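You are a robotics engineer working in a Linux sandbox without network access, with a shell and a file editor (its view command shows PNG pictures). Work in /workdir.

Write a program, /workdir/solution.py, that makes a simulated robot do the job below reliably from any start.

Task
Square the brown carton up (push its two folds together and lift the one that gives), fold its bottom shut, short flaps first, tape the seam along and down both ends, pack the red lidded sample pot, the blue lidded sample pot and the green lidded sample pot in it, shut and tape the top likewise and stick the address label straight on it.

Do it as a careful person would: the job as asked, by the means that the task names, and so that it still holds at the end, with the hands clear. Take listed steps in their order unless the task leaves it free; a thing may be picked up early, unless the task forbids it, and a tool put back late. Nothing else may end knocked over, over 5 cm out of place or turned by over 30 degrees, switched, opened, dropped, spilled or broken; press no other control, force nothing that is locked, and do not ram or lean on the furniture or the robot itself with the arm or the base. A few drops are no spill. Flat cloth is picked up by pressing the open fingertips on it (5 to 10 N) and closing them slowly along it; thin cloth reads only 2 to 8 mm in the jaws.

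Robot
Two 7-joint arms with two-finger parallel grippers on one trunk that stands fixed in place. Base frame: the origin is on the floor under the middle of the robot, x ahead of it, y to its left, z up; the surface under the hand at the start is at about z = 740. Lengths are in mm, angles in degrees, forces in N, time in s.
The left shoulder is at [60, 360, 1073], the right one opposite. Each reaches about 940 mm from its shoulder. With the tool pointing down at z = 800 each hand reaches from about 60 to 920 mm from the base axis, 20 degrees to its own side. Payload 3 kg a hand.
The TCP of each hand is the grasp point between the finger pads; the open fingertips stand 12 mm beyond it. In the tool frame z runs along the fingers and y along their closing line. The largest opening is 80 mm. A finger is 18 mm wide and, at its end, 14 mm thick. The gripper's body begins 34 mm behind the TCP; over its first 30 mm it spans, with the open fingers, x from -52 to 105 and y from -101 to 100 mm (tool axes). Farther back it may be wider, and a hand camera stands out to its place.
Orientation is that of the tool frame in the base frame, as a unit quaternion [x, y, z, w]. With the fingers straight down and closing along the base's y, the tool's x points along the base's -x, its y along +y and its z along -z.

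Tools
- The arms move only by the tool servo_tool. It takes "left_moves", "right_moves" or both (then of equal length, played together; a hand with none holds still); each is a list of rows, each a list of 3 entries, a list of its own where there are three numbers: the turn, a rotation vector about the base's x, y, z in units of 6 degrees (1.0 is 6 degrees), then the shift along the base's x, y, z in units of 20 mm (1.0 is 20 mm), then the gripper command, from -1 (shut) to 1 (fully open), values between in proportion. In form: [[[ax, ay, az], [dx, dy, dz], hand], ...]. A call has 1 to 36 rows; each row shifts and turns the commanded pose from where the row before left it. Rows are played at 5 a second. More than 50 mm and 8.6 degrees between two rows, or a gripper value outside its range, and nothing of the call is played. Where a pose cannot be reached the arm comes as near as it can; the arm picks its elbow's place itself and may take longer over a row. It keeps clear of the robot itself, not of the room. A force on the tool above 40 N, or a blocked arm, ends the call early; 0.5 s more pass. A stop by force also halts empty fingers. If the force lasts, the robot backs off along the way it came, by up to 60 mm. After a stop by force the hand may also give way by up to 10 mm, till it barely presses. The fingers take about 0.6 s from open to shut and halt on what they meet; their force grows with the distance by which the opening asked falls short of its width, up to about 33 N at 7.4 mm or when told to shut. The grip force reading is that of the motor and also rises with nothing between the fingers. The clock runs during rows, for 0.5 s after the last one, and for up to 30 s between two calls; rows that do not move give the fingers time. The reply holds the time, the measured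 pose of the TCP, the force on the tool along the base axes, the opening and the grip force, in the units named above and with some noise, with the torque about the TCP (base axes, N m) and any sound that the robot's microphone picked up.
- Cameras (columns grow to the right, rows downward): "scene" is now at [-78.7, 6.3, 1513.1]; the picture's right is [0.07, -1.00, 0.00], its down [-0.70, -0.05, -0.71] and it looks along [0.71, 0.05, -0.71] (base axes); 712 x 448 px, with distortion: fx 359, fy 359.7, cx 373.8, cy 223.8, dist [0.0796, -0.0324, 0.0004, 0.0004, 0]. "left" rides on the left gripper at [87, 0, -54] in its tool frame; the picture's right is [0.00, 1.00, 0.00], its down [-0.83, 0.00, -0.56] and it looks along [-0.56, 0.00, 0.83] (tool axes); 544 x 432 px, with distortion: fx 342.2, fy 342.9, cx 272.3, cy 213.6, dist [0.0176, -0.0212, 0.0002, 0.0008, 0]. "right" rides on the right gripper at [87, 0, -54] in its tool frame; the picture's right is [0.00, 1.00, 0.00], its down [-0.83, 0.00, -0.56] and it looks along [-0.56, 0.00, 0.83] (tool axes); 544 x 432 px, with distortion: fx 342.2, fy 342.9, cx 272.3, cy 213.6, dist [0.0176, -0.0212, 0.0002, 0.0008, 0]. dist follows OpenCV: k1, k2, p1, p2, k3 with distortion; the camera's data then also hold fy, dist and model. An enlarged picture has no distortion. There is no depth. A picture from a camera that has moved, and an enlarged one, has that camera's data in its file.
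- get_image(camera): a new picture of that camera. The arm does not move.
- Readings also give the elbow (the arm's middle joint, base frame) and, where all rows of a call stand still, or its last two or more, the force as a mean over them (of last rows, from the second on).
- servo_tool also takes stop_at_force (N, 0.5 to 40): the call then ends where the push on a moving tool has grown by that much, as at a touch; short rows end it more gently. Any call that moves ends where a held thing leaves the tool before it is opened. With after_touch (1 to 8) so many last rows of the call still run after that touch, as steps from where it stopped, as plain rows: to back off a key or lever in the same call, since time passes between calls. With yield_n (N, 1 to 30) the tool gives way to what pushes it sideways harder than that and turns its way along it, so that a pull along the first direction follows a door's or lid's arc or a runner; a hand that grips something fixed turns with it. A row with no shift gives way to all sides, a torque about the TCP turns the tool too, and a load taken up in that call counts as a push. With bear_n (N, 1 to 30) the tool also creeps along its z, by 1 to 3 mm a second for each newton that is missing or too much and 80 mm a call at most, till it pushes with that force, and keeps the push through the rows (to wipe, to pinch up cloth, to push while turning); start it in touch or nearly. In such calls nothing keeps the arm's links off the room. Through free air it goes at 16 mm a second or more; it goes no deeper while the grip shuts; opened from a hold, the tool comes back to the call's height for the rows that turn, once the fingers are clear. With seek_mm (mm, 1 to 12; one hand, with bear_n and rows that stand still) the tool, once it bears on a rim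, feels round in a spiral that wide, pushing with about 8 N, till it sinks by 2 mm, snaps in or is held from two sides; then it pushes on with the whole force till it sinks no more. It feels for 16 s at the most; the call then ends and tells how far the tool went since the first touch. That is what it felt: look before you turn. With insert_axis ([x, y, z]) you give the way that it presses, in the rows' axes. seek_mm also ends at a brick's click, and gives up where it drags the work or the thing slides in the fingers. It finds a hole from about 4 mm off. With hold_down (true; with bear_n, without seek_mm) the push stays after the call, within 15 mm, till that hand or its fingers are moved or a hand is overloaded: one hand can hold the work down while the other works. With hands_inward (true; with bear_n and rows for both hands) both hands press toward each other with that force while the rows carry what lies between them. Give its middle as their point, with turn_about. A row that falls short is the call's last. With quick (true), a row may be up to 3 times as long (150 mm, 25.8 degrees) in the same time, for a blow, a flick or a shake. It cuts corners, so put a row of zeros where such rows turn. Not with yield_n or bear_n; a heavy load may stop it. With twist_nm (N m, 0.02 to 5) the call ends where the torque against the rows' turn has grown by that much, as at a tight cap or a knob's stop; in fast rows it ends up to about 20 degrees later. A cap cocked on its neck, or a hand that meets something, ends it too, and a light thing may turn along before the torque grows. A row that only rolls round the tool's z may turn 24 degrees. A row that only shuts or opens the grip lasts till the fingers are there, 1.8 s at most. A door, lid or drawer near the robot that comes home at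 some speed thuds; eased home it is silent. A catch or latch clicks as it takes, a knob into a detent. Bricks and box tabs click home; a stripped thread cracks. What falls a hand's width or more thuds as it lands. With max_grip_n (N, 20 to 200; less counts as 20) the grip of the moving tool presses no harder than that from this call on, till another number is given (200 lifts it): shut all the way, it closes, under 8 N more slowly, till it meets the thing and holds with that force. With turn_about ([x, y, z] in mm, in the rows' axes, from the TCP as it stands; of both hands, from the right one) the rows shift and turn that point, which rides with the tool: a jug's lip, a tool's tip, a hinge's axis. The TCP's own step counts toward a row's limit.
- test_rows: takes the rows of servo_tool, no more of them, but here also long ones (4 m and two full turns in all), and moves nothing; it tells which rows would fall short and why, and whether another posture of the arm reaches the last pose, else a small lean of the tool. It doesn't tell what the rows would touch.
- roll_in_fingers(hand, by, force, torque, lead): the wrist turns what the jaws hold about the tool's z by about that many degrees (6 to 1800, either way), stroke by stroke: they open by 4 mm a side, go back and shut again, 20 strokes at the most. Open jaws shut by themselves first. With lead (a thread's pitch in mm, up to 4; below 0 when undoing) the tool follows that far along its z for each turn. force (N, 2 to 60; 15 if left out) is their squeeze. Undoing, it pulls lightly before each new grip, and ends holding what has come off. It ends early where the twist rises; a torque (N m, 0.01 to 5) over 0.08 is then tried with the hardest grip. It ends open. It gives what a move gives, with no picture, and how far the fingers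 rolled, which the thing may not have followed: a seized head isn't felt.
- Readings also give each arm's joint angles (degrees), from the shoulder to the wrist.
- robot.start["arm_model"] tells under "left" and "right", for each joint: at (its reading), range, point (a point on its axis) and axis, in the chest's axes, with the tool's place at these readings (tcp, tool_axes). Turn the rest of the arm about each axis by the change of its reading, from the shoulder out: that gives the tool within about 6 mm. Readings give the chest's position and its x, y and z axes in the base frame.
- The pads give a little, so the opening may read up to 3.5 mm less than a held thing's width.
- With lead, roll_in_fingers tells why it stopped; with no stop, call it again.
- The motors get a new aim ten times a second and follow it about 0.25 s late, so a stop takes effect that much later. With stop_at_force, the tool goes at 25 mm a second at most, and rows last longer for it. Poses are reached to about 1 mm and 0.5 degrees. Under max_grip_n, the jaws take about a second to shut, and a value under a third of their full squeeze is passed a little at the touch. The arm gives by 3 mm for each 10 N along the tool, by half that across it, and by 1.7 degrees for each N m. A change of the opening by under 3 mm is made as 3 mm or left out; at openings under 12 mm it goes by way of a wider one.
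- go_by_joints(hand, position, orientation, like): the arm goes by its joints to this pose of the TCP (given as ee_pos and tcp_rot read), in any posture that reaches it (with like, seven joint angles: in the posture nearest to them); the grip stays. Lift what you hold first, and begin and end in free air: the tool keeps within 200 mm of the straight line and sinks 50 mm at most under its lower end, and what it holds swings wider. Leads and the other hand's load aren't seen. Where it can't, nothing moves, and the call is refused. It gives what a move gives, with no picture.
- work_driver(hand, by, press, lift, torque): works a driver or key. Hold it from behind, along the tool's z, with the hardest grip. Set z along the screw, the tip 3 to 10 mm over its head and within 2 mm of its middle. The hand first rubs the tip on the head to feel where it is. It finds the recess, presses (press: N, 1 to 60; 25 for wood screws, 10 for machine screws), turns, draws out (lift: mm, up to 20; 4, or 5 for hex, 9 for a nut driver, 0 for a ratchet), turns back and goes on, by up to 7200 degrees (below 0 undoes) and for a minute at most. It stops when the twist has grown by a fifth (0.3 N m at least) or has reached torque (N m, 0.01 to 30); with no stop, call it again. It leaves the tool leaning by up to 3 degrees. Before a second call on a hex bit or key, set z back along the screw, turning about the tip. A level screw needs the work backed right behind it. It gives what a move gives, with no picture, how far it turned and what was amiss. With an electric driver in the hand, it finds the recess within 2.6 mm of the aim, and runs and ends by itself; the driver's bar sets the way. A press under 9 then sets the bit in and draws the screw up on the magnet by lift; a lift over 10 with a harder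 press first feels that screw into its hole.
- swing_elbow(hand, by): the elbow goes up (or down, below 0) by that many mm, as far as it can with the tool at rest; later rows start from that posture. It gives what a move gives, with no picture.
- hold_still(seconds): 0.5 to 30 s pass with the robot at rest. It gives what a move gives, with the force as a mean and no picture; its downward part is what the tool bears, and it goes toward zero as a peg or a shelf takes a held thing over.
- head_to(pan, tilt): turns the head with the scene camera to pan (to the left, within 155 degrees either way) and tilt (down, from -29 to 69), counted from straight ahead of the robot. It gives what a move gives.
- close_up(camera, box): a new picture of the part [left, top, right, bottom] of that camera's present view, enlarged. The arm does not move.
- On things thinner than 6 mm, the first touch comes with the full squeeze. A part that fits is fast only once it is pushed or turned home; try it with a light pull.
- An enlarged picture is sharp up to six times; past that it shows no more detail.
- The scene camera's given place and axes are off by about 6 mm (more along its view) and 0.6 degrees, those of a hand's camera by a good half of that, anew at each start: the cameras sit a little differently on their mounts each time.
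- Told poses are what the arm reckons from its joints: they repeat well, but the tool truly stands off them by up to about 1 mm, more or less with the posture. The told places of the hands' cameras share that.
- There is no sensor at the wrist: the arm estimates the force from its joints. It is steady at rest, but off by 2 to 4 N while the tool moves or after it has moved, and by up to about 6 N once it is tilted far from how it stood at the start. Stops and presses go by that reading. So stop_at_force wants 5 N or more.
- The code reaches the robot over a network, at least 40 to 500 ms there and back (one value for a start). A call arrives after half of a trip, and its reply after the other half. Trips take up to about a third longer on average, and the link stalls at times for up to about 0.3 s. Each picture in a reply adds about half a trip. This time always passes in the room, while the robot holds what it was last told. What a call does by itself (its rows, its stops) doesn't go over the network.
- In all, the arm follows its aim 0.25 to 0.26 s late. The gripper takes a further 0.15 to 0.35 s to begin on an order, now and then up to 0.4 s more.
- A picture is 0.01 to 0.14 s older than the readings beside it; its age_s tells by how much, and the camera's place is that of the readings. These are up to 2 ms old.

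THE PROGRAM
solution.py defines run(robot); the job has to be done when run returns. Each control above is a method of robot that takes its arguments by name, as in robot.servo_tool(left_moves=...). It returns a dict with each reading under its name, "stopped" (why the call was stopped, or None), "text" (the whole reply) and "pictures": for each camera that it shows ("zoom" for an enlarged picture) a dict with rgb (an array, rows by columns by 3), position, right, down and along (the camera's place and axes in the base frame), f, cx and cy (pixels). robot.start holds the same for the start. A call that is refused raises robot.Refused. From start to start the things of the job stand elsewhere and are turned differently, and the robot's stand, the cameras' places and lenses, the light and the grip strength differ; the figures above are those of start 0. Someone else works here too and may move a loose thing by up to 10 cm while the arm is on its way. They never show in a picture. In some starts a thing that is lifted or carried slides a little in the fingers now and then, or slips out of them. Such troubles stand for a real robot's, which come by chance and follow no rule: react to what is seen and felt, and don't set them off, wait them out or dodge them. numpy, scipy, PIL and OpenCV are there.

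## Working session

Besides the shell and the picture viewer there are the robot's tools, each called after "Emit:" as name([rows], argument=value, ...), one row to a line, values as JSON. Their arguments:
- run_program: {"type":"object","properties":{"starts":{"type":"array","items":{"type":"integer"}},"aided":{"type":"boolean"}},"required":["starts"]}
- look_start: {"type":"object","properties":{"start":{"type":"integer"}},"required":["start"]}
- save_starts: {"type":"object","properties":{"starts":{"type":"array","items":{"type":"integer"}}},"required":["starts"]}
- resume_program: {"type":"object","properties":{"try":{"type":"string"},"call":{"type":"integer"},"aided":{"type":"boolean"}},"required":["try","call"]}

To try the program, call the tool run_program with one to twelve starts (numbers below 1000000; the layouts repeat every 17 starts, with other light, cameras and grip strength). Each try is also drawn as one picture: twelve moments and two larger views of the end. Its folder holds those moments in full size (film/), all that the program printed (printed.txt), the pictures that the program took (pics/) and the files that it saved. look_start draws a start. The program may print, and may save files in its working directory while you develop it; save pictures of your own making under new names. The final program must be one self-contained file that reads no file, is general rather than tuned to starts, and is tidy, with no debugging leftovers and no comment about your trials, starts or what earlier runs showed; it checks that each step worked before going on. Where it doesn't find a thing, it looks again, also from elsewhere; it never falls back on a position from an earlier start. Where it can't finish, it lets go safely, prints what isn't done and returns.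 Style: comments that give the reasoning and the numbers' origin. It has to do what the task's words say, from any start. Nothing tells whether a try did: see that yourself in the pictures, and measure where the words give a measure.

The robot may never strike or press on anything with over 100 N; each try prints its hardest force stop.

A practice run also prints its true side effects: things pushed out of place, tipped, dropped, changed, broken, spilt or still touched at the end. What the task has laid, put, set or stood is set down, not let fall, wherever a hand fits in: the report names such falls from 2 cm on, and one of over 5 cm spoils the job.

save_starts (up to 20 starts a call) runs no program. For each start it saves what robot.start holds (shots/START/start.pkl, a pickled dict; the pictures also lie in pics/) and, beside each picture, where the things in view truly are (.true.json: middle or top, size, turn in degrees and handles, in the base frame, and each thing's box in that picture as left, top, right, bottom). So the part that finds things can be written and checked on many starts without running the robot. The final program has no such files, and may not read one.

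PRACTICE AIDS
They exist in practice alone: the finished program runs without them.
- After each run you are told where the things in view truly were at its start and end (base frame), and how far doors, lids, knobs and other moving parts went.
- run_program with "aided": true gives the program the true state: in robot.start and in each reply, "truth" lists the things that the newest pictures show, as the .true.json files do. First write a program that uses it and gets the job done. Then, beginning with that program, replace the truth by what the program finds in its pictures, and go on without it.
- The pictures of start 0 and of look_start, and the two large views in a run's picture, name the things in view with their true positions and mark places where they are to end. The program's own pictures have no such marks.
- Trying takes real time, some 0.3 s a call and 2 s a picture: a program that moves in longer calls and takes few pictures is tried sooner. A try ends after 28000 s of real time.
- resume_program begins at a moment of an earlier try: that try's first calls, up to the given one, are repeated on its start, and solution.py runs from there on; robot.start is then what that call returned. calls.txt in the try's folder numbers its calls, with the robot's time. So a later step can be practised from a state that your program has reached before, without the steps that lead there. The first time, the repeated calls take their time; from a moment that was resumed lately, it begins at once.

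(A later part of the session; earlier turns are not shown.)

```bash
cd /workdir && sed -n 1,420p src/c_job.py
```

```text
# --------------------------------------------------------------------------------------------- job

PARK = {'left': Pose(vec(560, 380, 1080), DOWN, 80.0), 'right': Pose(vec(560, -330, 1080), DOWN, 80.0)}

# Postures (joint angles): at rest with the elbow up, and the left arm with its elbow out to the side.
AT_REST = (0, -8, 0, 127, 0, 62, 0)
ELBOW_OUT = (-70, 65, 68, 130, -115, 35, -10)

# Where the work is done, ahead of the robot: near enough for the gun to reach round the far end, and so
# near the table's edge that the hands stay clear of the leaflet behind and can get low at the near end.
SQUARING_X, STATION_X, FINAL_X = 575.0, 605.0, 660.0

# Places (x, y) in the carton, then heading and tilt of the pot as it is set down and the lean of the
# fingers on it: chosen so that the wide gripper clears the walls, the open flaps and the earlier pots.
POT_SLOTS = {'red': (42, -38, -17.5, -22, 20), 'blue': (47, 22, 33.5, -21, 14), 'green': (-48, 0, -28, 17, 19)}
CARTON_FLOOR = TABLE + 7.5

# The gun is held this far ahead of the middle of its handle: as near to its weight as the roll lets the fingers.
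GUN_GRIP = 62.0
ROLLER = vec(234.8 - GUN_GRIP, -33.1, 2.5)        # from there, in the gun's axes

# The leaflet shows the label beside the middle of the top; this far aside, it ends 5 mm inside the edge.
LABEL_ASIDE = 30.0

ALL_SHUT = dict.fromkeys(FLAPS, SHUT)


def view_pose(target, heading, tilt, distance):
    """The pose whose camera looks at the target along a heading, tilt degrees off the vertical. The part
    of the picture that the fingers leave free is centred 27 degrees off the tool's axis."""
    R = rot(Z, heading) @ rot(Y, 27 - tilt) @ DOWN
    return Pose(target - R @ (CAMERA_AT + distance * vec(-sind(27), 0, cosd(27))), R, 80.0)


class Job:
    """Every step starts from what was last seen and ends with a check, so a failed one can be done again."""

    def __init__(self, robot):
        self.arms = Arms(robot)
        self.eyes = Eyes(self.arms)
        self.carton = self.expected = self.board = self.feeder = None
        self.loose = {}             # the gun and the pots that are not packed yet, by name
        self.gun = None             # how the tape gun sits in the right hand
        self.station = None         # where the squared carton is worked on
        self.release = None         # how to put down what the hands carry just now

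    def plan(self):
        return [('find the things', self.survey),
                ('square the carton', self.square),
                ('stand the carton bottom up', self.stand_up),
                ('fold the short bottom flaps', self.fold_bottom_ends),
                ('turn the seam toward the robot', self.turn_lengthwise),
                ('shut and tape the bottom', self.seal),
                ('turn the carton over', self.turn_over),
                ('open the top flaps', self.splay),
                ('pack the pots', self.pack),
                ('fold the short top flaps', self.fold_top_ends),
                ('shut and tape the top', self.seal),
                ('lay the label on', self.lay_label),
                ('press the label down', self.press_label),
                ('push the carton back from the edge', self.push_back)]

    def attempt(self, step, tries=3):
        for left in reversed(range(tries)):
            try:
                return step()
            except (Failed, self.arms.robot.Refused) as trouble:
                self.let_go()
                require(left, trouble)
                print(f'Trying again: {trouble}.')
                if self.station:
                    self.look(self.expected, flaps=FLAPS)

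    def let_go(self):
        """Puts down what is carried and takes both hands clear."""
        release, self.release = self.release, None
        if release:
            release()
        self.park()

    # ---- getting about and looking

    def park(self, *hands):
        """Takes hands up and out to their own sides, and only there turns them back."""
        arms, hands = self.arms, hands or tuple(SIDE)
        paths = {}
        for hand in hands:
            p = arms.aim[hand].p
            up = vec(min(p[0], 720), p[1] + 30 * SIDE[hand], max(p[2], 1050))
            out = vec(PARK[hand].p[0], (up[1] + PARK[hand].p[1]) / 2, max(up[2], 1080))
            paths[hand] = [Pose(up), Pose(out), PARK[hand]]
        try:
            arms.move(**paths)
        except OutOfReach:      # the hands are up by now, but a wrist has wound itself up
            for hand in hands:
                arms.go_by_joints(hand, PARK[hand], AT_REST)
        for hand in hands:
            arms.unwind(hand, 30)

    def look(self, expected, hands=tuple(SIDE), flaps=()):
        """Finds the carton, either as expected or still as it was, and the named flaps at any angle."""
        eyes, target, views = self.eyes, expected.middle(), []
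        self.expected = expected
        for heading, tilt in ((55, 40), (105, 38), (75, 50)):
            self.arms.move(**{hand: view_pose(target, -heading * SIDE[hand], tilt, 410) for hand in hands})
            views += eyes.take(hands, None if views else target)
            if len(views) < 3:      # one hand has to look from two sides to tell a shift from a shear
                continue
            guesses = [expected, self.carton]
            if expected.rests_on == 'side':     # the folds may have sprung back to any angle
                guesses += [replace(expected, shear=shear) for shear in (8.0, 16.0, 25.0, 45.0, 57.0, 70.0)]
            carton = eyes.find(guesses, views) or eyes.find(guesses, views, 144, 48)
            if carton:
                if carton.rests_on in CREASE_Z:
                    carton = replace(carton, **{name: flap_angle(carton, name, views) for name in flaps})
                (self.carton,), _ = eyes.refine([carton], views, learn=len(hands) == 2)
                for hand in hands if len(hands) == 2 else ():
                    self.arms.unwind(hand, 90)
                return self.carton
        raise Failed('the carton is not to be seen')

    def others(self, thing):
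        return [solid for other in (self.carton, *self.loose.values()) if other.name != thing.name
                for solid in other.solids()]

    def seek(self, thing, hand):
        """Finds a thing that is not where it was: it may have been moved by 100 mm, or have dropped."""
        target = thing.frame(BOARD_TOP + 30).origin
        self.park(hand)
        for heading, tilt in ((0, 15), (60, 25), (-40, 25)):
            self.arms.move(**{hand: view_pose(target, -heading * SIDE[hand], tilt, 400)})
            seen = self.eyes.find([thing], self.eyes.take([hand], target, 300), 168, 48, self.others(thing))
            if seen:
                foot = BOARD_TOP if self.board.bears(seen) else TABLE
                return seen if isinstance(seen, Feeder) else replace(seen, foot=foot)
        raise Failed(f'the {thing.name} is not to be seen')

    def approach(self, hand, thing, poses, posture=None):
        """Takes the hand along poses(thing) and looks from each, since someone may move the thing while
        the arm is on its way. It is measured from all but the last, which is too near to show it whole.
        If a posture is given, the arm takes it up in the free air over the last pose."""
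        for _ in range(4):
            *far, _ = poses(thing)
            for stage in range(len(far)):
                self.arms.move(**{hand: poses(thing)[stage]})
                seen = self.eyes.find([thing], self.eyes.take([hand]), fixed=self.others(thing))
                if not seen:
                    break
                thing = seen
            else:
                last = poses(thing)[-1]
                if posture:
                    self.arms.go_by_joints(hand, shifted(last, 140 * Z), posture)
                self.arms.move(**{hand: last}, step=25)
                if self.eyes.still_there(thing, self.eyes.take([hand]), self.others(thing)):
                    return thing
            thing = self.seek(thing, hand)
        raise Failed(f'the {thing.name} does not stay in its place')

    def pick(self, name, grip_of, width, heights):
        """Lifts the gun or a pot through those heights with the right hand, again if it slips out. Returns
        the grip's pose at the place where it lay at first, since it belongs there."""
        arms, home = self.arms, None
        for _ in range(4):
            thing = self.loose[name] = self.approach(
                'right', self.loose[name], lambda thing: [shifted(grip_of(thing), up * Z) for up in (130, 38)])
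            grip, home = grip_of(thing), home or thing
            if not arms.move(right=grip, step=5, stop_at_force=15, may_stop=True):
                arms.move(right=Pose(gap=0))
                if abs(arms.gap('right') - width) < 3:
                    arms.move(right=[Pose(grip.p + up * Z) for up in heights], step=20, may_stop=True)
                    if abs(arms.gap('right') - width) < 3:
                        self.loose[name] = home
                        return grip_of(home)
            print(f'Trying again: the {name} is not in the hand.')
            arms.move(right=Pose(gap=grip.gap))
            arms.move(right=Pose(grip.p + heights[-1] * Z))
        raise Failed(f'the {name} cannot be picked up')

    def put_back(self, grip, lift):
        """Sets what the right hand carries down where it was taken, by touch."""
        arms, held = self.arms, grip._replace(gap=None)
        self.release = None
        if arms.gap('right') > 10:      # else it has slipped out on the way
            arms.move(right=[shifted(held, lift * Z), shifted(held, 30 * Z)])
            arms.move(right=shifted(held, -5 * Z), step=4, stop_at_force=6, may_stop=True)
            arms.move(right=Pose(gap=grip.gap))
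            arms.move(right=shifted(grip, 150 * Z), step=20)

    def top_frame(self):
        """Level with the upper long creases, x ahead and y to the left along the carton's sides."""
        carton = self.carton
        return Frame((carton.x, carton.y, CREASE_Z[carton.rests_on]), nearest(carton.yaw, 0, 90))

    def survey(self):
        """Finds everything on the table. Fitting the large things to views from many sides also tells how
        the cameras sit on their mounts, which the small things and all later looks depend on."""
        arms, eyes = self.arms, self.eyes
        table, reach = vec(700, 0, TABLE + 20), (204, 564)

        def everywhere(guess, views):
            seen = eyes.find([guess], views, reach, 54)
            require(seen, f'the {guess.name} is not to be seen')
            return seen

        arms.call('head_to', pan=0, tilt=45)
        self.park()
        if self.carton:     # a second try: from elsewhere
            arms.move(**{hand: view_pose(table + side * 280 * Y, -30 * side, 25, 420) for hand, side in SIDE.items()})
        self.carton = Carton(*table[:2], -90, 'side', FLAT)
        overview = eyes.take(SIDE, table, 480)
        large = [search(guess, overview, reach, 54)[0] for guess in (self.carton, Board(*table[:2]), Feeder(*table[:2]))]
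        large, _ = eyes.refine(large, overview, blurs=(8, 8, 6, 6, 4, 4, 3, 3))
        middle, views = large[0].middle(), list(overview)
        middle[:2] = np.clip(middle[:2], (550, -150), (780, 200))
        for heading, tilt, distance, aside in ((0, 27, 330, 150), (50, 40, 420, 0), (95, 35, 380, 0)):
            arms.move(**{hand: view_pose(middle + side * aside * Y, -heading * side, tilt, distance)
                         for hand, side in SIDE.items()})
            views += eyes.take(SIDE)
        views += eyes.take((), middle)
        blurs = (8, 6, 5, 4, 3, 3, 2, 2, 1.5, 1.5, 1, 1, 1)
        large, shares = eyes.refine(large, views, blurs=blurs)
        for thing, share in zip(large, shares):
            require(share > 0.25, f'the {thing.name} is not to be seen')
        (self.carton, self.board, self.feeder), _ = eyes.refine(large, views, blurs=blurs, learn=True)
        for guess in (Gun(*table[:2]), *(Pot(*table[:2], colour=colour) for colour in POT_SLOTS)):
            self.loose[guess.name] = everywhere(guess, overview)
        # The station leaves the open flaps room beside the board. If that puts it far to the left, the
        # carton is turned toward the right shoulder, so that the gun still reaches its far end.
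        y = self.board_edge() + 190
        self.station = Thing(STATION_X, y, -np.clip((y + 30) / 10, 0, 12))
        self.expected = self.carton

    def board_edge(self):
        """The y of the board's left edge, beside the place of work."""
        board = self.board
        return board.y + 115 / cosd(board.yaw) + (SQUARING_X - board.x) * np.tan(np.radians(board.yaw))

    # ---- squaring

    def square(self):
        if self.carton.shear < 25:
            self.slide_flat()
            self.push_folds()
            require(self.carton.shear > 25, 'the carton stayed flat')
        if self.carton.shear < 70:
            self.overfold()
            require(self.carton.shear > 70, 'the carton sprang back')

    def slide_flat(self):
        """Drags the flat carton straight, with just a finger's room between its right fold and the board."""
        arms, start = self.arms, self.carton
        goal = replace(start, x=SQUARING_X, y=self.board_edge() + 29 + FLAT_RIGHT, yaw=-90.0, shear=FLAT)

        def press(side, part, height):
            # The two layers are 7 and 8 mm thick under the hands, so a height of 4 presses with about 8 N.
            x, y, yaw = (getattr(start, name) * (1 - part) + getattr(goal, name) * part for name in ('x', 'y', 'yaw'))
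            along = -60 if side > 0 else 200
            return Frame((x, y, TABLE), yaw).tips((along, 0, height + (side < 0)), down(side * X), 0)

        arms.both(press, [(0, 200), (0, 25)])
        arms.both(press, [(0, 4)], step=5)
        require(self.eyes.still_there(start, self.eyes.take(SIDE, start.middle())), 'the carton was moved')
        arms.both(press, [(1, 4)], step=8, turn=2)
        arms.both(press, [(1, 40), (1, 250)])
        require(self.look(goal).apart(goal) < 15, 'the carton did not slide to its place')

    def push_folds(self):
        """Pushes the two folds together and lifts the right one, which gives, along its arc. The left fold
        lies on the table; it follows to the right, which keeps the rising wall's hands off the feeder."""
        arms, frame = self.arms, self.carton.frame()
        near, gap, first, top = -28, 16, max(self.carton.shear, FLAT), 84

        def slide(angle):
            return np.interp(angle, [max(first, 20), 55, top], [0, 36, 50])

        def force(angle):
            # Only friction lifts the fold: it needs a hard push at first and less as the walls gain leverage.
            return np.interp(angle, [6, 11, 20, 32, 47], [33, 28, 20, 13, 5])

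        def squeeze(angle):
            return force(angle) / 2.4 + slack       # the arms give by about 2.4 N a millimetre

        def left(angle, off=0.0, up=0.0):
            lean = np.interp(angle, [45, top], [0, 28])
            # The fingertips stay 3 mm clear of the table as they slide: in touch with it they can jam.
            rise = 2 * FINGER * sind(lean)
            x = FLAT_LEFT + squeeze(angle) + slide(angle) - CARD * sind(angle) + rise / np.tan(np.radians(angle))
            z = np.interp(angle, [11, 25], [2, 3]) + rise
            return frame.tips((x - off, near, z + up), rot(Y, -lean) @ down(-X), gap, x=-FINGER)

        def right(angle, off=0.0, up=0.0):
            x = FLAT_RIGHT - squeeze(angle) + slide(angle) + WIDTH * (cosd(angle) - 1) + CARD * sind(angle)
            # The tips meet the fold just under its crease, 8.4 mm up: pushed lower down, it stays shut.
            z = 5.5 + WIDTH * (sind(angle) - sind(FLAT))
            return frame.tips((x + off, near, z + up), down(-X), gap, x=FINGER)

        def push():
            return (arms.force('right') - arms.force('left')) @ frame.R[:, 0] / 2

        def sweep(angles, loose=False):
            ways = [(a, (squeeze(a) + 3) * loose) for a in angles]
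            arms.move(left=[left(*way) for way in ways], right=[right(*way) for way in ways])

        slack = -force(first) / 2.4 - 6
        arms.move(left=[left(first, 0, 250), left(first, 0, 20)], right=[right(first, 0, 250), right(first, 0, 20)])
        arms.move(left=left(first), right=right(first), step=5)
        self.release = lambda: sweep(steps(arms.reached('right', right, first, top), first, 3), loose=True)
        free, slack = push(), -3.0
        for _ in range(3):
            arms.move(left=left(first), right=right(first), step=3)
            missing = force(first) - (push() - free)
            if missing < 1.5:
                break
            slack += min(missing / 2.4, 4)
        self.expected = replace(self.carton, y=self.carton.y - 20, shear=12.0)
        sweep([a for a in np.r_[steps(FLAT, 11, 0.7), steps(11, 41, 2.5)[1:]] if a > first])
        require(push() - free < 17, 'the carton stayed flat')
        self.expected = replace(self.carton, y=self.carton.y - 46, shear=34.0)
        sweep(steps(41, top, 3)[1:])
        self.release = None
        # The stiff folds spring back to about a third of the way; the right hand lets them down gently.
        arms.move(right=[right(a, slide(top) - slide(a) + (top - a) * 0.15) for a in steps(top - 4, 34, 4)])
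        arms.move(left=left(top, 2, 15), right=right(34, 50, 25), step=10)
        arms.move(left=left(top, 2, 250), right=right(34, 50, 180))
        self.look(self.expected)

    def overfold(self):
        """Folds the carton well past square, so that it springs back to square. The right hand holds its
        raised corner between both fingers and presses it down, so the carton shears instead of tipping."""
        arms, frame, rest = self.arms, self.carton.frame(), self.carton.shear
        firm_at, top = 85, 136
        travel = max(0, self.carton.y - self.board_edge() - 154)      # to the right, for room to fold over

        def slide(angle):
            return np.interp(angle, [rest, max(66, rest + 5)], [0, travel]) - LENGTH / 2

        def backstop(angle, off=0.0, up=0.0):
            lean = np.interp(angle, [40, 72], [0, 35])
            z = np.interp(angle, [40, 72], [4, 16]) + 2 * FINGER * sind(lean)
            x = slide(angle) + (z - CARD) / np.tan(np.radians(angle)) - CARD / sind(angle) + 1.5
            x -= off + 1.2 * max(0, angle - 87)
            return frame.tips((x, -28, z + up), rot(Y, -lean) @ down(-X), 16, x=-FINGER)

        def corner(angle, press, off=0.0):
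            # One fingertip lies on the upper wall and the other 25 mm down the side wall.
            tilt = np.degrees(np.arcsin((CARD + 25 * sind(angle) + CARD * cosd(angle)) / 80))
            x = LENGTH + WIDTH * cosd(angle) + CARD * sind(angle)
            z = CARD + WIDTH * sind(angle) - CARD * cosd(angle)
            x -= min(25 * cosd(angle), 25 * sind(angle) * np.tan(np.radians(tilt))) + 4
            z -= 25 * sind(angle) + press
            return frame.tips((x + slide(angle) + off, 0, z), rot(Y, tilt) @ down(-Y), 80, y=-40)

        def press(angle):
            return np.interp(angle, [94, 108, 125], [depth, 0.7 * depth, 3])

        def let_back():
            # The folds spring back by about 50 degrees from wherever they were bent to.
            reached = arms.reached('right', lambda angle: corner(angle, 0), rest, top)
            back = max(rest, reached - 46)
            arms.move(right=[corner(a, 0, slide(reached) - slide(a)) for a in steps(reached, back, 3.5)])
            arms.nudge('right', frame.R @ vec(15, 0, 30), step=8)
            arms.nudge('right', frame.R @ vec(65, 0, 100))

        arms.move(left=backstop(rest, 12, 250), right=corner(rest, -150, 12))
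        arms.move(left=backstop(rest, 12, 40), right=corner(rest, -40, 12))
        arms.move(left=backstop(rest, 12), right=corner(rest, -3, 12), step=12)
        self.expected = replace(self.carton, y=self.carton.y - travel + 6, shear=80.0)
        self.release = let_back
        free, depth = arms.force('right')[2], 5.0
        angles = steps(rest, firm_at, 3)
        arms.move(left=[backstop(a) for a in angles],
                  right=[corner(a, np.interp(a, [60, firm_at], [-4, 0])) for a in angles])
        for _ in range(3):      # 22 N on top gives the table enough grip once the left hand has to leave
            arms.move(right=corner(firm_at, depth), step=1.5)
            missing = 22 - (arms.force('right')[2] - free)
            if missing < 2.5:
                break
            depth += min(missing / 2.6, 5)
        angles = steps(firm_at, 100, 1.5)
        arms.move(left=[backstop(a) for a in angles], right=[corner(a, press(a)) for a in angles])
        arms.move(left=[backstop(100, 25, 10), backstop(100, 50, 260)], step=20)
        arms.move(right=[corner(a, press(a)) for a in steps(100, top, 2)])
        self.release = None
        let_back()
        self.look(self.expected)

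    # ---- turning the carton about

    def tumble(self, start, goal, half, offset, pitch, lift, sag=0.0):
        """Clamps the carton between both hands and sets it down a quarter turn forward. Start and goal are
        (x, y, z, yaw) of its middle; the fingertips press half mm from there, at offset (x, z)."""
        arms = self.arms

        def clamp(side, part, out, up=0.0, across=0.0):
            x, y, _, yaw = vec(*start) * (1 - part) + vec(*goal) * part
            z = np.interp(part, [0, .15, .4, .7, 1], [start[2], start[2] + 50, lift, lift, goal[2] + 25])
            pitched = rot(Y, np.interp(part, [.08, .92], [0, 90]))
            at = pitched @ vec(offset[0], 0, offset[1]) + vec(0, side * (half + out) + across, up)
            R = pitched @ rot(Y, pitch) @ leaning(side, 50, -side * Y)
            return Frame((x, y, z), yaw).tips(at, R, 50, x=FINGER)

        def set_down():
            drop = max(arms.aim['left'].p[2] - TABLE - 60, 0)
            arms.move(**{hand: shifted(arms.aim[hand], -drop * Z) for hand in SIDE}, stop_at_force=8, may_stop=True)
            arms.move(**{hand: shifted(arms.aim[hand], side * 25 * Y) for hand, side in SIDE.items()}, step=8)

        arms.both(clamp, [(0, 70, 170, sag), (0, 35, 60, sag)])
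        arms.both(clamp, [(0, 15, 0, sag)], step=20)
        arms.both(clamp, [(0, -4)], step=4)         # about 8 N a side
        self.release = set_down
        arms.both(clamp, [(part, -4) for part in steps(0, 1, 1 / 24)[1:]])
        arms.both(clamp, [(1, -4, -25), (1, 10, -25)], step=5)
        self.release = None
        arms.both(clamp, [(1, 20, 40), (1, 70, 160)])

    def stand_up(self):
        carton, station = self.carton, self.station
        if carton.rests_on == 'side':
```

```bash
cd /workdir && sed -n 420,865p src/c_job.py
```

```text
        if carton.rests_on == 'side':
            self.expected = Carton(station.x, station.y, 90.0, 'flaps')
            # What is left of the shear has moved the upper walls aside; the clamp pushes them back.
            self.tumble((carton.x, carton.y, TABLE + WIDTH / 2 + CARD, carton.yaw + 90),
                        (station.x, station.y, TABLE + FLAP + LONG_CREASE, 0),
                        LENGTH / 2 + CARD, (0, 20), -45, 905, sag=-90 / np.tan(np.radians(carton.shear)))
            require(self.look(self.expected).rests_on == 'flaps', 'the carton did not stand up')

    def turn_lengthwise(self):
        """Turns the carton on the table by a standing long flap."""
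        arms, station = self.arms, self.station
        start = vec(self.carton.x, self.carton.y, nearest(self.carton.yaw - 90, 45, 180))
        goal = vec(station.x, station.y, station.yaw + 90)

        def hold(part, gap, up=0.0):
            x, y, yaw = start * (1 - part) + goal * part
            return Frame((x, y, CREASE_Z['flaps']), yaw).tips((-HALF_W, 0, 45 + up), down(Y), gap)

        self.expected = replace(self.carton, x=station.x, y=station.y, yaw=station.yaw,
                                shear=self.carton.shear, far=SHUT, near=SHUT, left=0.0, right=0.0)
        self.park('left')
        arms.move(right=[hold(0, 40, 110), hold(0, 40, 40)])
        arms.move(right=hold(0, 40), step=15)
        self.release = lambda: arms.move(right=Pose(gap=40))
        arms.move(right=Pose(gap=0))
        arms.move(right=[hold(part, 0) for part in steps(0, 1, 0.05)])
        self.release = None
        arms.move(right=Pose(gap=40))
        arms.move(right=hold(1, 40, 90), step=20)
        require(self.look(self.expected).apart(station) < 20, 'the carton did not turn')

    def turn_over(self):
        station, half = self.station, WIDTH / 2 + CARD
        end_z = TABLE + LENGTH / 2 + CARD
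        if self.carton.rests_on == 'flaps':
            carton = self.carton
            self.expected = Carton(station.x + 45, station.y, 0.0, 'end', **ALL_SHUT)
            self.tumble((carton.x, carton.y, CREASE_Z['flaps'] - LONG_CREASE, carton.yaw),
                        (station.x + 45, station.y, end_z, 0), half, (0, 0), -45, 925)
            self.look(self.expected)
        if self.carton.rests_on == 'end':
            carton = self.carton
            self.expected = Carton(station.x, station.y, station.yaw, 'bottom')
            self.tumble((carton.x, carton.y, end_z, carton.yaw),
                        (station.x, station.y, CREASE_Z['bottom'] - LONG_CREASE, station.yaw), half, (-30, 35), -55, 925)
            self.look(self.expected)
        require(self.carton.rests_on == 'bottom', 'the carton did not turn over')

    # ---- flaps

    def fold_bottom_ends(self):
        """Folds both short flaps in and on into the empty carton, so far that they spring back to level.
        The carton stands crosswise: each hand pushes with its inner finger."""
        arms, frame = self.arms, self.top_frame()
        crease = SHORT_CREASE - LONG_CREASE

        def pose(side, inward, z):
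            return frame.tips((-8, side * (HALF_L - inward), crease + z), DOWN, 80)

        arms.both(pose, [(-110, 140), (-75, 45)])
        arms.both(pose, [(41 * sind(a) - 55, 41 * cosd(a) + 1) for a in steps(0, 88, 8)])
        arms.both(pose, [(-14, -22), (-24, -41), (-38, -42)], step=5)
        arms.both(pose, [(-24, -41), (-14, -22), (-16, 10), (-25, 95)], step=12)
        arms.both(pose, [(-70, 150)])
        carton = self.look(replace(self.carton, far=SHUT, near=SHUT), flaps=('far', 'near'))
        require(min(carton.far, carton.near) > 70, 'a short flap stayed up')
        self.carton = replace(carton, far=SHUT, near=SHUT)

    @staticmethod
    def end_pose(frame, side, length, z, gap, lean):
        """The left hand at the far end or the right one at the near end, its inner pad at that length."""
        return frame.tips((side * (length + gap / 2), 0, z), leaning(side, lean, -side * Y), gap)

    def splay(self):
        """Bends all four top flaps far outward, so that they stay out of the gripper's way. Opposite flaps
        are pushed together, which keeps the light carton in its place."""
        arms, frame = self.arms, self.top_frame()
        crease = SHORT_CREASE - LONG_CREASE

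        def long(side, angle, off=0.0, up=0.0):
            y = HALF_W + 52 * sind(angle) - CARD / 2 * cosd(angle)
            z = 52 * cosd(angle) + CARD / 2 * sind(angle)
            corner = np.interp(angle, [125, 155], [-FINGER, FINGER])
            return frame.tips((0, side * (y + off), z + up), leaning(side, 50, -side * Y), 50, x=corner)

        def short(side, length, z):
            return self.end_pose(frame, side, length, z + FINGER * sind(20), 44, 20)

        self.expected = replace(self.carton, far=-54.0, near=-54.0, left=-64.0, right=-64.0)
        arms.both(long, [(0, 60, 110), (0, 20, 70), (0, -18, 30)])
        arms.both(long, [(0, -20, 0)], step=10)
        arms.both(long, steps(0, 126, 6))
        arms.both(long, list(steps(120, 40, 10)) + [(30, 30, 50)])
        arms.both(short, [(93, 150), (93, 85)])
        arms.both(short, [(93, 36)], step=12)
        arms.both(short, [(HALF_L + 38 * sind(a) - CARD / 2 * cosd(a), crease + 38 * cosd(a) + CARD / 2 * sind(a))
                          for a in steps(0, 90, 9)])
        arms.both(short, [(139, -16)], step=5)
        arms.both(short, [(139, 0), (130, 35), (115, 130)], step=15)
        self.park()
        carton = self.look(self.expected, flaps=FLAPS)
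        require(max(getattr(carton, name) for name in FLAPS) < -40, 'a top flap stayed up')

    def fold_top_ends(self):
        """Brings the short flaps up by their rims and folds them in, as deep as the pots allow."""
        arms, frame = self.arms, self.top_frame()
        crease, start = SHORT_CREASE - LONG_CREASE, min(self.carton.far, self.carton.near, 0)

        def pose(side, length, z, lean=12):
            # The jaws open as the flap folds, which keeps the two grippers' bodies apart.
            gap = np.clip(2 * (102 - length), 0, 80)
            return self.end_pose(frame, side, length + THICK, z + FINGER * sind(lean), gap, lean)

        def rim(side, angle, off=0.0, up=0.0):
            return pose(side, HALF_L - FLAP * sind(angle) + 3 + off, crease + FLAP * cosd(angle) - 15 + up,
                        np.interp(angle, [-50, 0], [28, 15]))

        self.expected = replace(self.carton, far=69.0, near=69.0)
        arms.move(**{hand: shifted(rim(side, start, -20, 130), side * 130 * Y) for hand, side in SIDE.items()})
        arms.both(rim, [(start, -10, 90), (start, 8, 35)])
        arms.both(rim, [(start, 8)], step=15)
        arms.both(rim, steps(start, 0, 5))
        arms.both(pose, [(HALF_L - 40 * sind(a), crease + np.interp(a, [0, 45], [54, 40]) * cosd(a) + 1)
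                         for a in steps(0, 88, 6)])
        arms.both(pose, [(62, crease - 27)], step=5)
        arms.both(pose, [(62, 10), (62, 110)], step=12)
        self.park()
        carton = self.look(self.expected, flaps=('far', 'near'))
        require(min(carton.far, carton.near) > 50, 'a short flap stayed up')

    def long_flap(self, side, angle, along, off=0.0, up=0.0):
        """The pose that holds a long flap at an angle. A flap that leans out is pushed by its rim. From
        upright on, the fingertips roll on one spot of its face, since sliding would drag the carton."""
        lean = np.interp(angle, [-25, 20, 70], [0, 40, 50])
        on_rim = np.interp(angle, [-20, 0], [1, 0])
        corner = np.interp(angle + lean, [85, 95], [-FINGER, FINGER])
        reach = np.interp(angle, [-20, 0, 20], [FLAP, 56, 51 - corner])
        y = HALF_W - reach * sind(angle) + CARD / 2 * cosd(angle)
        z = reach * cosd(angle) + CARD / 2 * sind(angle) - 15 * on_rim
        return self.top_frame().tips((along, side * (y + off), z + up), leaning(side, lean, side * Y), 36, x=corner)

    def shut_together(self):
        """Folds both long flaps at once near the far end, where a short flap lies under the fingers."""
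        arms, start = self.arms, min(self.carton.left, self.carton.right)

        def pose(side, angle, off=0.0, up=0.0):
            return self.long_flap(side, angle, 62, off, up)

        arms.both(pose, [(start, 70, 130), (start, 30, 30)])
        arms.both(pose, [(start, 15 * cosd(start), 15 * sind(start))], step=15)
        arms.both(pose, steps(start, SHUT, 5))
        arms.move(right=pose(-1, SHUT, 0, -5), left=pose(1, SHUT), step=5)
        return 62

    def shut_in_turn(self):
        """The short top flaps spring half open: the right hand keeps both down till the left flap covers them."""
        arms, frame, left = self.arms, self.top_frame(), self.carton.left

        def keep(z, y=-48):
            return frame.tips((0, y, z + SHORT_CREASE - LONG_CREASE + CARD / 2), leaning(-1, 12, -Y), 80, x=FINGER)

        def flap(side, angle, off=0.0, up=0.0):
            return self.long_flap(side, angle, -30 if side > 0 else 62, off, up)

        arms.move(left=flap(1, left, 50, 190), right=keep(200, -130))
        arms.move(left=flap(1, left, 10, 40), right=keep(60))
        arms.move(left=flap(1, left, 10), right=keep(-4), step=6)
        arms.move(left=[flap(1, a) for a in steps(left, SHUT, 5)] + [flap(1, SHUT, 0, -6)])
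        arms.move(right=[keep(30, -58), keep(120, -110)], step=20)
        carton = self.look(replace(self.carton, far=SHUT, near=SHUT, left=SHUT), ['right'], ['right'])
        arms.move(right=[flap(-1, carton.right, 30, 150), flap(-1, carton.right, 10, 50)])
        arms.move(right=flap(-1, carton.right, 10), step=15)
        arms.move(right=[flap(-1, a) for a in steps(carton.right, SHUT, 5)] + [flap(-1, SHUT, 0, -5)])
        return -30

    def hold_seam(self, along):
        """The left hand leaves its flap and takes over both at the near end, which frees the right hand."""
        arms = self.arms

        def pose(y, z, gap):
            return self.top_frame().tips((-70, y, z + CARD / 2), rot(Y, -30) @ DOWN, gap, x=FINGER)

        arms.move(left=[self.long_flap(1, a, along) for a in (70, 50, 30)] + [self.long_flap(1, 20, along, 40, 70)])
        self.look(replace(self.carton, **{**ALL_SHUT, 'left': 40.0}), ['left'], ['left'])
        arms.move(left=[shifted(pose(150, 190, 80), 30 * X), pose(35, 110, 80)])
        arms.move(left=pose(35, 58, 80), step=20)
        arms.move(left=[pose(5, 38, 80), pose(0, 22, 60), pose(0, 5, 50), pose(0, -8, 50)], step=6)
        arms.move(right=self.long_flap(-1, SHUT, 62, 40, 60), step=15)
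        arms.nudge('right', vec(-30, -80, 80))
        carton = self.look(replace(self.carton, **ALL_SHUT), ['right'], ['left', 'right'])
        require(min(carton.left, carton.right) > 60, 'a long flap stayed open')     # it would spring back to 45

    def hold_side(self):
        """The left hand moves out of the gun's way, onto the left flap beside the tape."""
        arms, frame, start = self.arms, self.top_frame(), self.arms.aim['left']

        def pose(off, z):
            return frame.tips((0, 52 + off, z + CARD / 2), leaning(1, 45, Y), 80, x=FINGER)

        arms.move(left=shifted(start, 40 * Z), step=10)
        arms.move(left=[shifted(start, vec(0, 160, 80)), pose(70, 50), pose(0, 12)])
        arms.move(left=pose(0, -8), step=6)

    # ---- tape

    def seal(self):
        self.hold_seam(self.shut_in_turn() if self.carton.right < -20 else self.shut_together())
        self.tape()
        carton = self.look(replace(self.carton, **ALL_SHUT), flaps=('left', 'right'))
        require(min(carton.left, carton.right) > 60, 'the tape does not hold the flaps')
        self.carton = replace(carton, **ALL_SHUT)

    def tape(self):
        """Tapes the seam while the left hand holds the carton, a second time if the first strip is in doubt."""
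        arms, hold = self.arms, self.arms.aim['left']
        self.fetch_gun()
        arms.move(left=hold, right=self.gun_pose(115, 40, -10))
        arms.nudge('left', -np.clip((16 - arms.force('left')[2]) / 2.1, 0, 4) * Z)
        require(arms.force('left')[2] > 10, 'the left hand does not hold the carton against the pull of the tape')
        for halfway in (self.hold_side, lambda: None):
            whole = self.lay_strip(halfway)
            if self.inspect_gun() < 12 and whole:       # half of what the tape laps over each flap
                break
        else:
            raise Failed('the tape does not run along the seam from wall to wall in one piece')
        self.return_gun()
        arms.nudge('left', vec(0, 20, 40), step=15)
        self.park()

    def gun_pose(self, x, z, lean, y=0.0):
        """The roller's axle at x, y and z from the middle of the seam, the handle leaning toward the robot."""
        frame = self.top_frame()
        gun = frame.R @ rot(-Y, lean) @ np.column_stack([-Z, X, -Y])
        return self.gun.correct(Pose(frame.point(x, y, z + CARD / 2) - gun @ ROLLER, gun @ DOWN))

    def fetch_gun(self):
        def grip_of(gun):
            rest = gun.frame(gun.foot + HANDLE_HEIGHT - 2)
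            return Pose(rest.point(GUN_GRIP, 0, 0), rest.R @ DOWN, 44)

        for _ in range(3):
            self.park('right')
            # The head's weight twists the grip with 0.3 N m, nearly all that weak jaws hold: no jerk on top of it.
            grip = self.pick('tape gun', grip_of, 21.8, np.r_[np.cumsum(steps(4, 20, 2)), 170])
            self.gun, self.release = Held(0, 0, 0, self.loose['tape gun'], grip), self.return_gun
            aside = self.gun_pose(115, 40, -10, -130)
            self.arms.move(right=[Pose(vec(650, grip.p[1] + 60, aside.p[2])), aside], step=20)
            self.inspect_gun()
            if self.gun.y < 10:         # else too little of the pads is left on the handle
                return
            self.return_gun()
        raise Failed('the tape gun does not stay in the fingers')

    def inspect_gun(self):
        """Held upright, the gun shows the scene camera how it sits in the fingers. Returns how far its
        roller has slid across the seam since the last time."""
        before = replace(self.gun, hand=self.arms.aim['right'])
        seen = self.eyes.in_hand(before, self.eyes.take((), before.hand.p, 260), 24)
        require(seen, 'the tape gun sits badly in the hand')
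        self.gun, roller = seen, DOWN.T @ ROLLER
        return abs((seen.place_of(roller) - before.place_of(roller)) @ self.top_frame().R[:, 1])

    def return_gun(self):
        arms, high = self.arms, self.gun_pose(0, 40, 0).p[2]
        x, y, z = arms.aim['right'].p
        arms.move(right=[Pose(vec(x, y, max(z, high))), Pose(vec(min(x, 620), self.carton.y - 200, high))])
        self.put_back(self.gun.correct(self.gun.grip), 250)

    def lay_strip(self, halfway):
        """Rolls one strip up the far wall, along the seam and down the near wall, and pulls it off there.
        Returns whether it was heard to run off the roll (a rip every 30 mm) all the way and to part only then.

        The roller touches a wall with its axle at x = 116 and the top at z = 12.5. Across the gun, wrist and
        jaws give by about 1.5 mm a newton, along it by 0.5, so these figures press the tape on with about 7 N.
        The roller turns about 8 mm short of the walls' middle, where the tails of the other seam begin."""
        arms, tail = self.arms, -42

        def roll(*points, step=5):
            arms.sounds.clear()
            arms.move(right=[self.gun_pose(*point) for point in points], step=step, turn=4)
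            return set(arms.sounds)

        for x in (106, 102, 98):
            roll((126, 30, -15), (126, tail, -15), step=20)
            free = arms.torque('right')[1]
            far = roll((x, tail, -15), (x, -12, -15), (125, -8, -15))
            if 'rip' in far:
                break
        require('rip' in far, 'the tape does not take on the far wall')
        # The jaws cannot force the roller over an edge, so it goes round through the air and draws the tape
        # after it. Held back at the far edge it would twist the wrist by -0.8 N m, against +0.4 on the top.
        top = roll((124, 10, -15), (113, 19, -15), (101, 19, -15), (99, 9, -15), (85, 9, -15))
        require(arms.torque('right')[1] > free - 0.2, 'the tape gun is caught at the far edge')
        top |= roll((30, 9, -10))
        halfway()
        top |= roll((-50, 9, 0), (-90, 9, 0), (-100, 10, 0))
        # On the near wall the gun lies level and pushes lengthwise: a push across it would add to the
        # leverage of its own weight and pry weak jaws open.
        top |= roll((-112, 13, 0), (-122, 6, 20), (-124, -10, 86))
        for x in (-110, -107, -104):
            near = roll((-122, -10, 86), (x, -10, 86), (x, tail, 86))
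            if near:
                break
        roll((-130, tail, 60), (-150, -10, 20), (-140, 50, 0), (-110, 70, 0), step=10)
        return far == top == near == {'rip'}

    # ---- pots

    def pack(self):
        self.park()
        for colour in POT_SLOTS:
            if f'{colour} pot' in self.loose:
                self.pack_pot(colour)
        self.park('right')
        carton = self.look(self.carton)
        views = self.eyes.take(SIDE)
        for colour in POT_SLOTS:
            pot = Pot(carton.x, carton.y, colour=colour, foot=CARTON_FLOOR)
            require(self.eyes.find([pot], views, 90, fixed=carton.solids()), f'the {colour} pot is not in the carton')

    def pack_pot(self, colour):
        """Takes a pot by its lid with leaning fingers and lowers it in tilted, till its foot is 7 mm over the
        floor: the gripper is too wide to go deeper into the carton."""
        arms, frame, name = self.arms, self.top_frame(), f'{colour} pot'
        x, y, heading, tilt, lean = POT_SLOTS[colour]
        height, drop, carry = POT_HEIGHT + TIP - 10.5, 7, 980        # the tips reach 10.5 mm down the lid
        R = leaning(1, lean, -Y)

        def grip_of(pot):
            """Turned as little as lets the open fingers down beside the pot without touching other things."""
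            at = pot.frame(pot.foot + height).origin
            tips = np.array(list(product((-13, 0, 13), (-47, -30, 30, 47), [TIP])))
            turns = sorted(range(-75, 76, 15), key=abs)
            blocked = [hidden(at + tips @ (rot(Z, turn) @ R).T, at + 9999 * Z, self.others(pot)).sum() for turn in turns]
            return Pose(at, rot(Z, turns[np.argmin(blocked)]) @ R, 58)

        arms.move(right=Pose(vec(*grip_of(self.loose[name]).p[:2], carry + 20), R))
        grip = self.pick(name, grip_of, 47, [carry - BOARD_TOP - height])
        self.release = lambda: (arms.move(right=Pose(vec(*arms.aim['right'].p[:2], carry))), self.put_back(grip, 190))
        tilted = rot(Z, heading) @ rot(Y, tilt)
        foot = vec(x, y, drop + POT_RADIUS * abs(sind(tilt)))
        foot += rot(Z, heading) @ X * np.sign(tilt) * POT_RADIUS * (1 - cosd(tilt))
        at = frame.point(*(foot + tilted @ Z * height)) + (CARTON_FLOOR - frame.origin[2]) * Z
        arms.move(right=[Pose(vec(*at[:2], carry), frame.R @ rot(Z, heading) @ R), Pose(R=frame.R @ tilted @ R)])
        arms.move(right=Pose(at + 25 * Z), step=20)
        arms.move(right=Pose(at), step=5)
        self.release = None
        arms.move(right=Pose(gap=60))
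        del self.loose[name]
        arms.move(right=Pose(vec(*at[:2], carry + 10)), step=20)

    # ---- label

    def dab(self, x, y, z):
        """The right hand's shut fingertips over the top, leaning away from the left hand."""
        return self.top_frame().tips((x, y, z + CARD / 2), rot(Z, 40) @ leaning(-1, 30, -Y), 0, x=FINGER)

    def lay_label(self):
        """Pinches the label's free end, peels it up and lays it along the top, far end first. The right
        hand pins that end down, so that the label stays behind when the left one lets go."""
        arms, top = self.arms, self.top_frame()

        def pinch(frame, x, y, z, gap, dip=42):
            """Places the tip of the lower finger, which takes 14 mm of the 30 that jut out of the feeder.
            With less dip, the wrist cannot bend up far enough."""
            return frame.tips((x - LABEL_LENGTH / 2 + 14, y, z), rot(Y, dip - 90) @ down(Y), gap, y=-gap / 2)

        def poses(feeder):
            frame = feeder.frame(FEEDER_TOP)
            return [view_pose(frame.origin, feeder.yaw, 12, 300), view_pose(frame.origin, feeder.yaw, 12, 190),
                    pinch(frame, -60, 0, 6, 50)]

        def lay(x, z, gap=0):
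            return held.correct(pinch(top, x, LABEL_ASIDE, z, gap, 45))

        def back_on_feeder():
            arms.nudge('left', 100 * Z)
            arms.move(left=[pinch(feeder, 10, 0, 170, 0), pinch(feeder, 0, 0, 20, 0)], step=20)
            arms.move(left=[pinch(feeder, 0, 0, 10, 30)] * 3 + [pinch(feeder, -60, 0, 20, 30)], step=10)

        self.park()
        self.feeder = self.approach('left', self.feeder, poses, ELBOW_OUT)
        feeder = self.feeder.frame(FEEDER_TOP)
        arms.move(left=[pinch(feeder, -30, 0, -15, 34), pinch(feeder, -3, 0, -15, 34)], step=10)
        # The lower finger rises almost straight up as the jaws shut; on its own slant it would shove the feeder.
        arms.move(left=[pinch(feeder, 4 - 7 * part, 0, 11 - 26 * part, 34 * part) for part in steps(1, 0, 0.125)[1:]])
        arms.move(left=Pose(gap=0))
        self.release = back_on_feeder
        arms.move(left=pinch(feeder, 6, 0, 35, 0), step=5)
        arms.move(left=pinch(feeder, 10, 0, 170, 0), step=15)
        # In the fingers it points along them and droops by about 7 degrees.
        held = Held(0, 0, 0, self.feeder.label(), pinch(feeder, 0, 0, 0, 0, -7))
        arms.go_by_joints('left', lay(8, 150), ELBOW_OUT)
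        for heading, tilt in ((150, 35), (120, 45)):
            arms.move(left=lay(8, 120), right=view_pose(top.point(-10, LABEL_ASIDE, 80), heading, tilt, 260), step=25)
            seen = self.eyes.in_hand(replace(held, hand=arms.aim['left']), self.eyes.take(['right']), 6)
            if seen:
                break
        require(seen, 'the label is not in the hand')
        held = seen
        arms.move(left=lay(8, 70), right=self.dab(80, -110, 120), step=15)
        self.release = None
        arms.move(left=[lay(8, 36), lay(4, 25), lay(1, 19)], step=5)
        arms.move(right=self.dab(38, 12, 25), step=25)
        arms.move(right=self.dab(38, 12, -4), step=5)       # about 9 N
        arms.move(left=[lay(-3, 16, 10)] * 3 + [lay(-19, 18, 10), lay(-33, 26, 10)], step=4)
        arms.move(left=lay(-60, 90, 10), step=20)

    def press_label(self):
        """Dabs the label down from end to end, since wiping would drag the carton, and measures how it lies."""
        arms = self.arms
        self.park('left')
        arms.move(right=self.dab(38, 12, 12), step=8)
        arms.move(right=[self.dab(x, LABEL_ASIDE, z) for x in (38, 12, -12, -38) for z in (12, -4, -4, -4, 12)], step=6)
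        arms.move(right=self.dab(0, -60, 100))
        carton = self.look(self.carton)
        guess = Label(carton.x, carton.y, carton.yaw, CREASE_Z['bottom'] + CARD / 2)
        label = self.eyes.find([guess], self.eyes.take(SIDE), 60, 30)
        require(label, 'the label is not on the carton')
        print(f'The label lies {abs(label.yaw - carton.yaw):.0f} degrees off the line of the carton.')

    def push_back(self):
        """The carton's near end juts over the table's edge; two fingers on its top slide it back."""
        arms, top, by = self.arms, self.top_frame(), FINAL_X - self.carton.x

        def pose(x, z):
            return shifted(top.tips((0, 0, z + CARD / 2), DOWN, 80), x * X)

        self.park('left')
        arms.move(right=[pose(0, 100), pose(0, 15)])
        arms.move(right=[pose(0, -5), pose(by, -5), pose(by, 15)], step=6)       # about 7 N
        self.park()
        require(self.look(replace(self.carton, x=FINAL_X)).x > FINAL_X - 20, 'the carton did not slide')
        self.park()


def run(robot):
    job = Job(robot)
    plan = job.plan()
    for index, (_, step) in enumerate(plan):
        try:
            job.attempt(step)
        except (Failed, robot.Refused) as trouble:
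            print(f'Stopped, as {trouble}. Not done: {"; ".join(name for name, _ in plan[index:])}.')
            return
    print('Done.')
```

```bash
cd /workdir && ls runs | tail -8; cat mk; cat lg; ./lg 101_start18 1 60 220; echo; ./lg 101_start27 1 60 220
```

```text
100_start25
100_start26
101_start18
101_start27
101_start28
101_start29
101_start30
101_start31
#!/bin/bash
# mk [truth] [stop=N] [from RUN STAGE] | final
cd /workdir
python3 - "$@" <<'P'
import sys,json,glob,pickle
a=sys.argv[1:]; cfg={}
src=''.join(open('src/'+f).read() for f in ('a_base.py','b_eyes.py','c_job.py'))
SNAPS={"grip), self.return_gun":'gun lifted',"before = replace(self.gun, hand=self.arms.aim['right'])":'gun aside','top |= roll((30, 9, -10))':'gun mid','Pose(R=frame.R @ tilted @ R)])':'pot held'}
if 'final' not in a:
    for k,v in SNAPS.items(): assert src.count(k)==1,k; src=src.replace(k,k+'; self.snap(%r)'%v)
    src+=open('src/dev.py').read()
for i,x in enumerate(a):
    if x in('truth','joints','quiet'): cfg[x]=1
    if '=' in x: k,v=x.split('='); cfg[k]=float(v)
    if x=='from':
        r=(a[i+1]+':*').split(':'); d=glob.glob('runs/%03d_start%s'%(int(r[0]),r[1]))[0]; cfg['state']='/workdir/%s/state%02d.pkl'%(d,int(a[i+2]))
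        print('resume',d[5:],'call',pickle.load(open(cfg['state'],'rb'))['n'])
json.dump(cfg,open('cfg.json','w')); open('solution.py','w').write(src); compile(src,'s','exec')
P
#!/bin/bash
# lg run_start from_stage [n lines]
awk -v s="$2" '$1==s && $0 !~ /^ / {p=1} p' /workdir/runs/$1/log.txt | grep -v "   park" | sed 's/ tilt 90//; s/  */ /g' | cut -c1-${4:-200} | head -${3:-12}
1 square the carton [call 16 t18]
 still side [713.2 65.9 -93.8 2. ] err [-1.8 0.9 0.2 0. ] q 0.45 d 1.3
 look slide_flat side [576.4 87.1 -90.1 2. ] err [-1.6 -0.9 -0.1 0. ] q 0.44
 near limit ('sweep', 1055) right [41.4, 16.7, -12.1, 125.4, 5.2, 38.3, 116.1]
 look push_folds side [576.6 39. -90.3 34.9] err [-1.4 0. -0. -0. ] q 0.42
! STOP 45 ('overfold', 1124) stopped in row 14 (right hand): the force on the tool passed its limit [550.3, 93.8, 769.1] [-0.5, 2.3, -1.1] [0.04, -0.23, -0.13] [-15.1, 41.4, 39.2, 129.4, 20.7, 8.5, -94.8] [321.8, 376.9, 
! STOP 46 ('let_back', 1113) stopped in row 3 (right hand): the force on the tool passed its limit [551.5, 92.9, 770.6] [-1.8, 1.8, -2.0] [0.24, -0.28, 0.06] [-15.1, 41.3, 39.1, 129.0, 20.4, 9.1, -95.0] [321.0, 377.0, 12
FAILED 1 (Failed('stopped in row 3 (right hand): the force on the tool passed its limit at 46 N (the readings are from after the stop); the commanded pose is now the measured one'), [820, 830, 1113, 1725, 1770, 206, 47])

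1 square the carton [call 16 t18]
 still side [675.5 57. -91.5 2. ] err [-0.5 0. 0.2 0. ] q 0.43 d 0.1
 look slide_flat side [576. 90. -90. 2.] err [ 0. 1. -0. 0.] q 0.44
 near limit ('sweep', 1055) right [41.3, 17.2, -11.8, 124.7, 5.1, 38.7, 116.3]
 look push_folds side [575.8 42.3 -90.1 36. ] err [-0.2 1.3 0.2 -0. ] q 0.44
! STOP 45 ('overfold', 1124) stopped in row 18 (left hand): the force on the tool passed its limit [548.7, 88.3, 772.8] [-2.4, 0.7, 1.2] [0.31, -0.13, 0.16] [-26.6, 48.6, 47.6, 130.3, 8.0, 6.8, -90.2] [332.1, 428.1, 1239
 joints left [-133.8, 12.4, 133.9, 126.9, -10.4, 62.2, 5.9] -> [-1.3, -8.4, -0.9, 126.9, -0.1, 61.4, -2.3] off [ 0.2 -0.2 -0.3] 4.7s 
 joints right [30.5, -9.3, -26.1, 126.9, -4.1, 61.4, 6.7] -> [1.8, -8.3, 1.6, 126.9, 0.2, 61.4, 3.3] off [-0.2 0.4 0.1] 1.7s 
Trying again: stopped in row 18 (left hand): the force on the tool passed its limit at 40 N (the readings are from after the stop); the commanded pose is now the measured one.
 look attempt side [576.6 -13.7 -89.6 38.4] err [-0.4 0.3 0.4 0. ] q 0.42
 joints left [-113.2, 19.7, 145.0, 136.8, -8.4, 47.5, -17.7] -> [16.3, -16.1, 13.0, 136.2, 12.2, 48.6, -33.0] off [ 0.8 -0.4 -0.1] 7.8s 
 look overfold side [578.2 -20. -89.1 81.7] err [ 0.2 1. 0. -0. ] q 0.47
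 fmax 34 33 
2 stand the carton bottom up [call 72 t157]
 look stand_up flaps [603. 10.5 90.5 89.2 -0.2 1.2 0.4 -1.2] err [-0.5 0.5 0.2 -0.5 -0.2 1.2 0.3 -1.3] q 0.37
 fmax 7 9 
3 fold the short bottom flaps [call 82 t180]
 look fold_bottom_ends flaps [602.1 10.9 91.7 88.3 90. 90. 0.5 -1.8] err [-0.6 0.7 0.3 -0.7 -0.6 -0.8 0.4 -1.8] q 0.37
 fmax 9 8 
4 turn the seam toward the robot [call 91 t200]
 look turn_lengthwise flaps [608. 11.1 -3.9 87.3 90. 90. -0.9 1.7] err [-0.2 -0.2 0. -0.3 -0.7 -0.6 -0.9 1.9] q 0.41
 fmax 2 3 
5 shut and tape the bottom [call 102 t224]
 look hold_seam flaps [608.3 10.5 -4. 86.8 90. 90. 41.1 90. ] err [-0.5 -1.5 -0. -0.8 -0.7 -0.6 -1.4 -0.3] q 0.42
 look hold_seam flaps [608.7 12.3 -3.1 87.1 90. 90. 90. 90. ] err [ 0.2 0.8 0.6 -0.6 -0.7 -0.6 -0.4 -0.3] q 0.54
 joints right [-126.9, 12.7, 132.8, 126.9, -10.5, 62.2, 11.7] -> [3.2, -8.3, 0.3, 126.7, 0.0, 61.7, 3.5] off [-0.9 -0.2 0.7] 4.7s 
 find approach tape gun [ 605.5 -353.7 -2.4] err [ 0.5 1.3 -0.4] q 0.86 best 0.74
 still tape gun [ 607.5 -354.3 -2.3] err [ 2.5 0.7 -0.3] q 0.80 d 2.1
 gun lifted [ 0.8 -0.7 0.1] y -1 21.9 FL [-2.8 0. 14.2] [601.0, -60.0, 866.0]
 gun aside [ 1.2 -1.4 0.1] y -0 21.9 FL [-1.2 -0.5 14.5] [601.0, -60.0, 866.0]
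 in hand held [ 1. -0.2 0.1] q 0.55
 roller moved 0.1
 gun mid [ 0.9 -1.3 0.6] y 1 21.9 FL [-1.1 -1. 16.1] [601.0, -60.0, 866.0]
 heard 150 ('lay_strip', 1474) snap
! slid gun aside [-1.9 -0.9 0.5] y 1 21.9 FL [-3.4 -1. 18. ] [602.0, -60.0, 866.0]
 in hand held [-2.9 3.7 0.9] q 0.40
 roller moved 6.3
 look seal flaps [607.5 15.2 -3.2 87.2 90. 90. 90. 90. ] err [-0.2 0.5 0.1 -0.2 -0.7 -0.5 -0.3 -0.2] q 0.36
 fmax 20 11 ['snap']
6 turn the carton over [call 163 t365]
 look turn_over end [653.8 8.2 -1.9 89.8] err [-0.2 -3.3 0.4 -0.2] q 0.40
 look turn_over bottom [605.9 14.5 -4.4 93.1 -0.4 0.3 1.9 1.2] err [-0.6 1.1 0.2 0.4 -0.3 0.2 0.5 -0.2] q 0.43
 fmax 11 12 
7 open the top flaps [call 183 t413]
 near limit ('splay', 1264) right [23.4, 9.5, 17.2, 130.2, 23.7, 28.5, 114.8]
 near limit ('splay', 1269) right [26.8, 2.1, 14.8, 131.9, 23.8, 33.7, 117.7]
 joints left [29.2, -10.4, -30.1, 127.4, -6.0, 61.7, 1.9] -> [-0.6, -8.4, -1.6, 126.9, -0.4, 61.4, -2.2] off [-0.1 0.1 0.2] 1.7s 
 look splay bottom [604.2 14.4 -5. 93.1 -50.6 -55. -61.6 -64.2] err [-0.3 0.4 0.1 0.8 2.3 0.9 1. 0.7] q 0.51
 fmax 9 8 
8 pack the pots [call 198 t450]
 find approach red pot [ 587.2 -210.5 0. ] err [0.2 1.5 0. ] q 0.69 best 1.09
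 still red pot [ 587.3 -211.1 0. ] err [0.3 0.9 0. ] q 0.75 d 0.6
! slid pot held [-1.9 -0.4 23.7] 22 47.1
 find approach blue pot [ 667. -214.4 0. ] err [1. 1.6 0. ] q 0.67 best 1.07
! gone blue pot [ 666.7 -215.1 0. ] err [29.7 57.9 0. ] <<< q 0.02 d 0.7
 find seek blue pot [ 622.7 -299.5 0. ] err [-0.3 0.5 0. ] q 0.64 best 1.01
 find approach blue pot [ 623.8 -298.9 0. ] err [0.8 1.1 0. ] q 0.58 best 1.07
 still blue pot [ 623.7 -299.1 0. ] err [0.7 0.9 0. ] q 0.66 d 0.2
! slid pot held [ 0.4 -0.1 23.4] 21 47.1
 find approach green pot [ 746.3 -217.6 0. ] err [1.3 1.4 0. ] q 0.61 best 1.11
```

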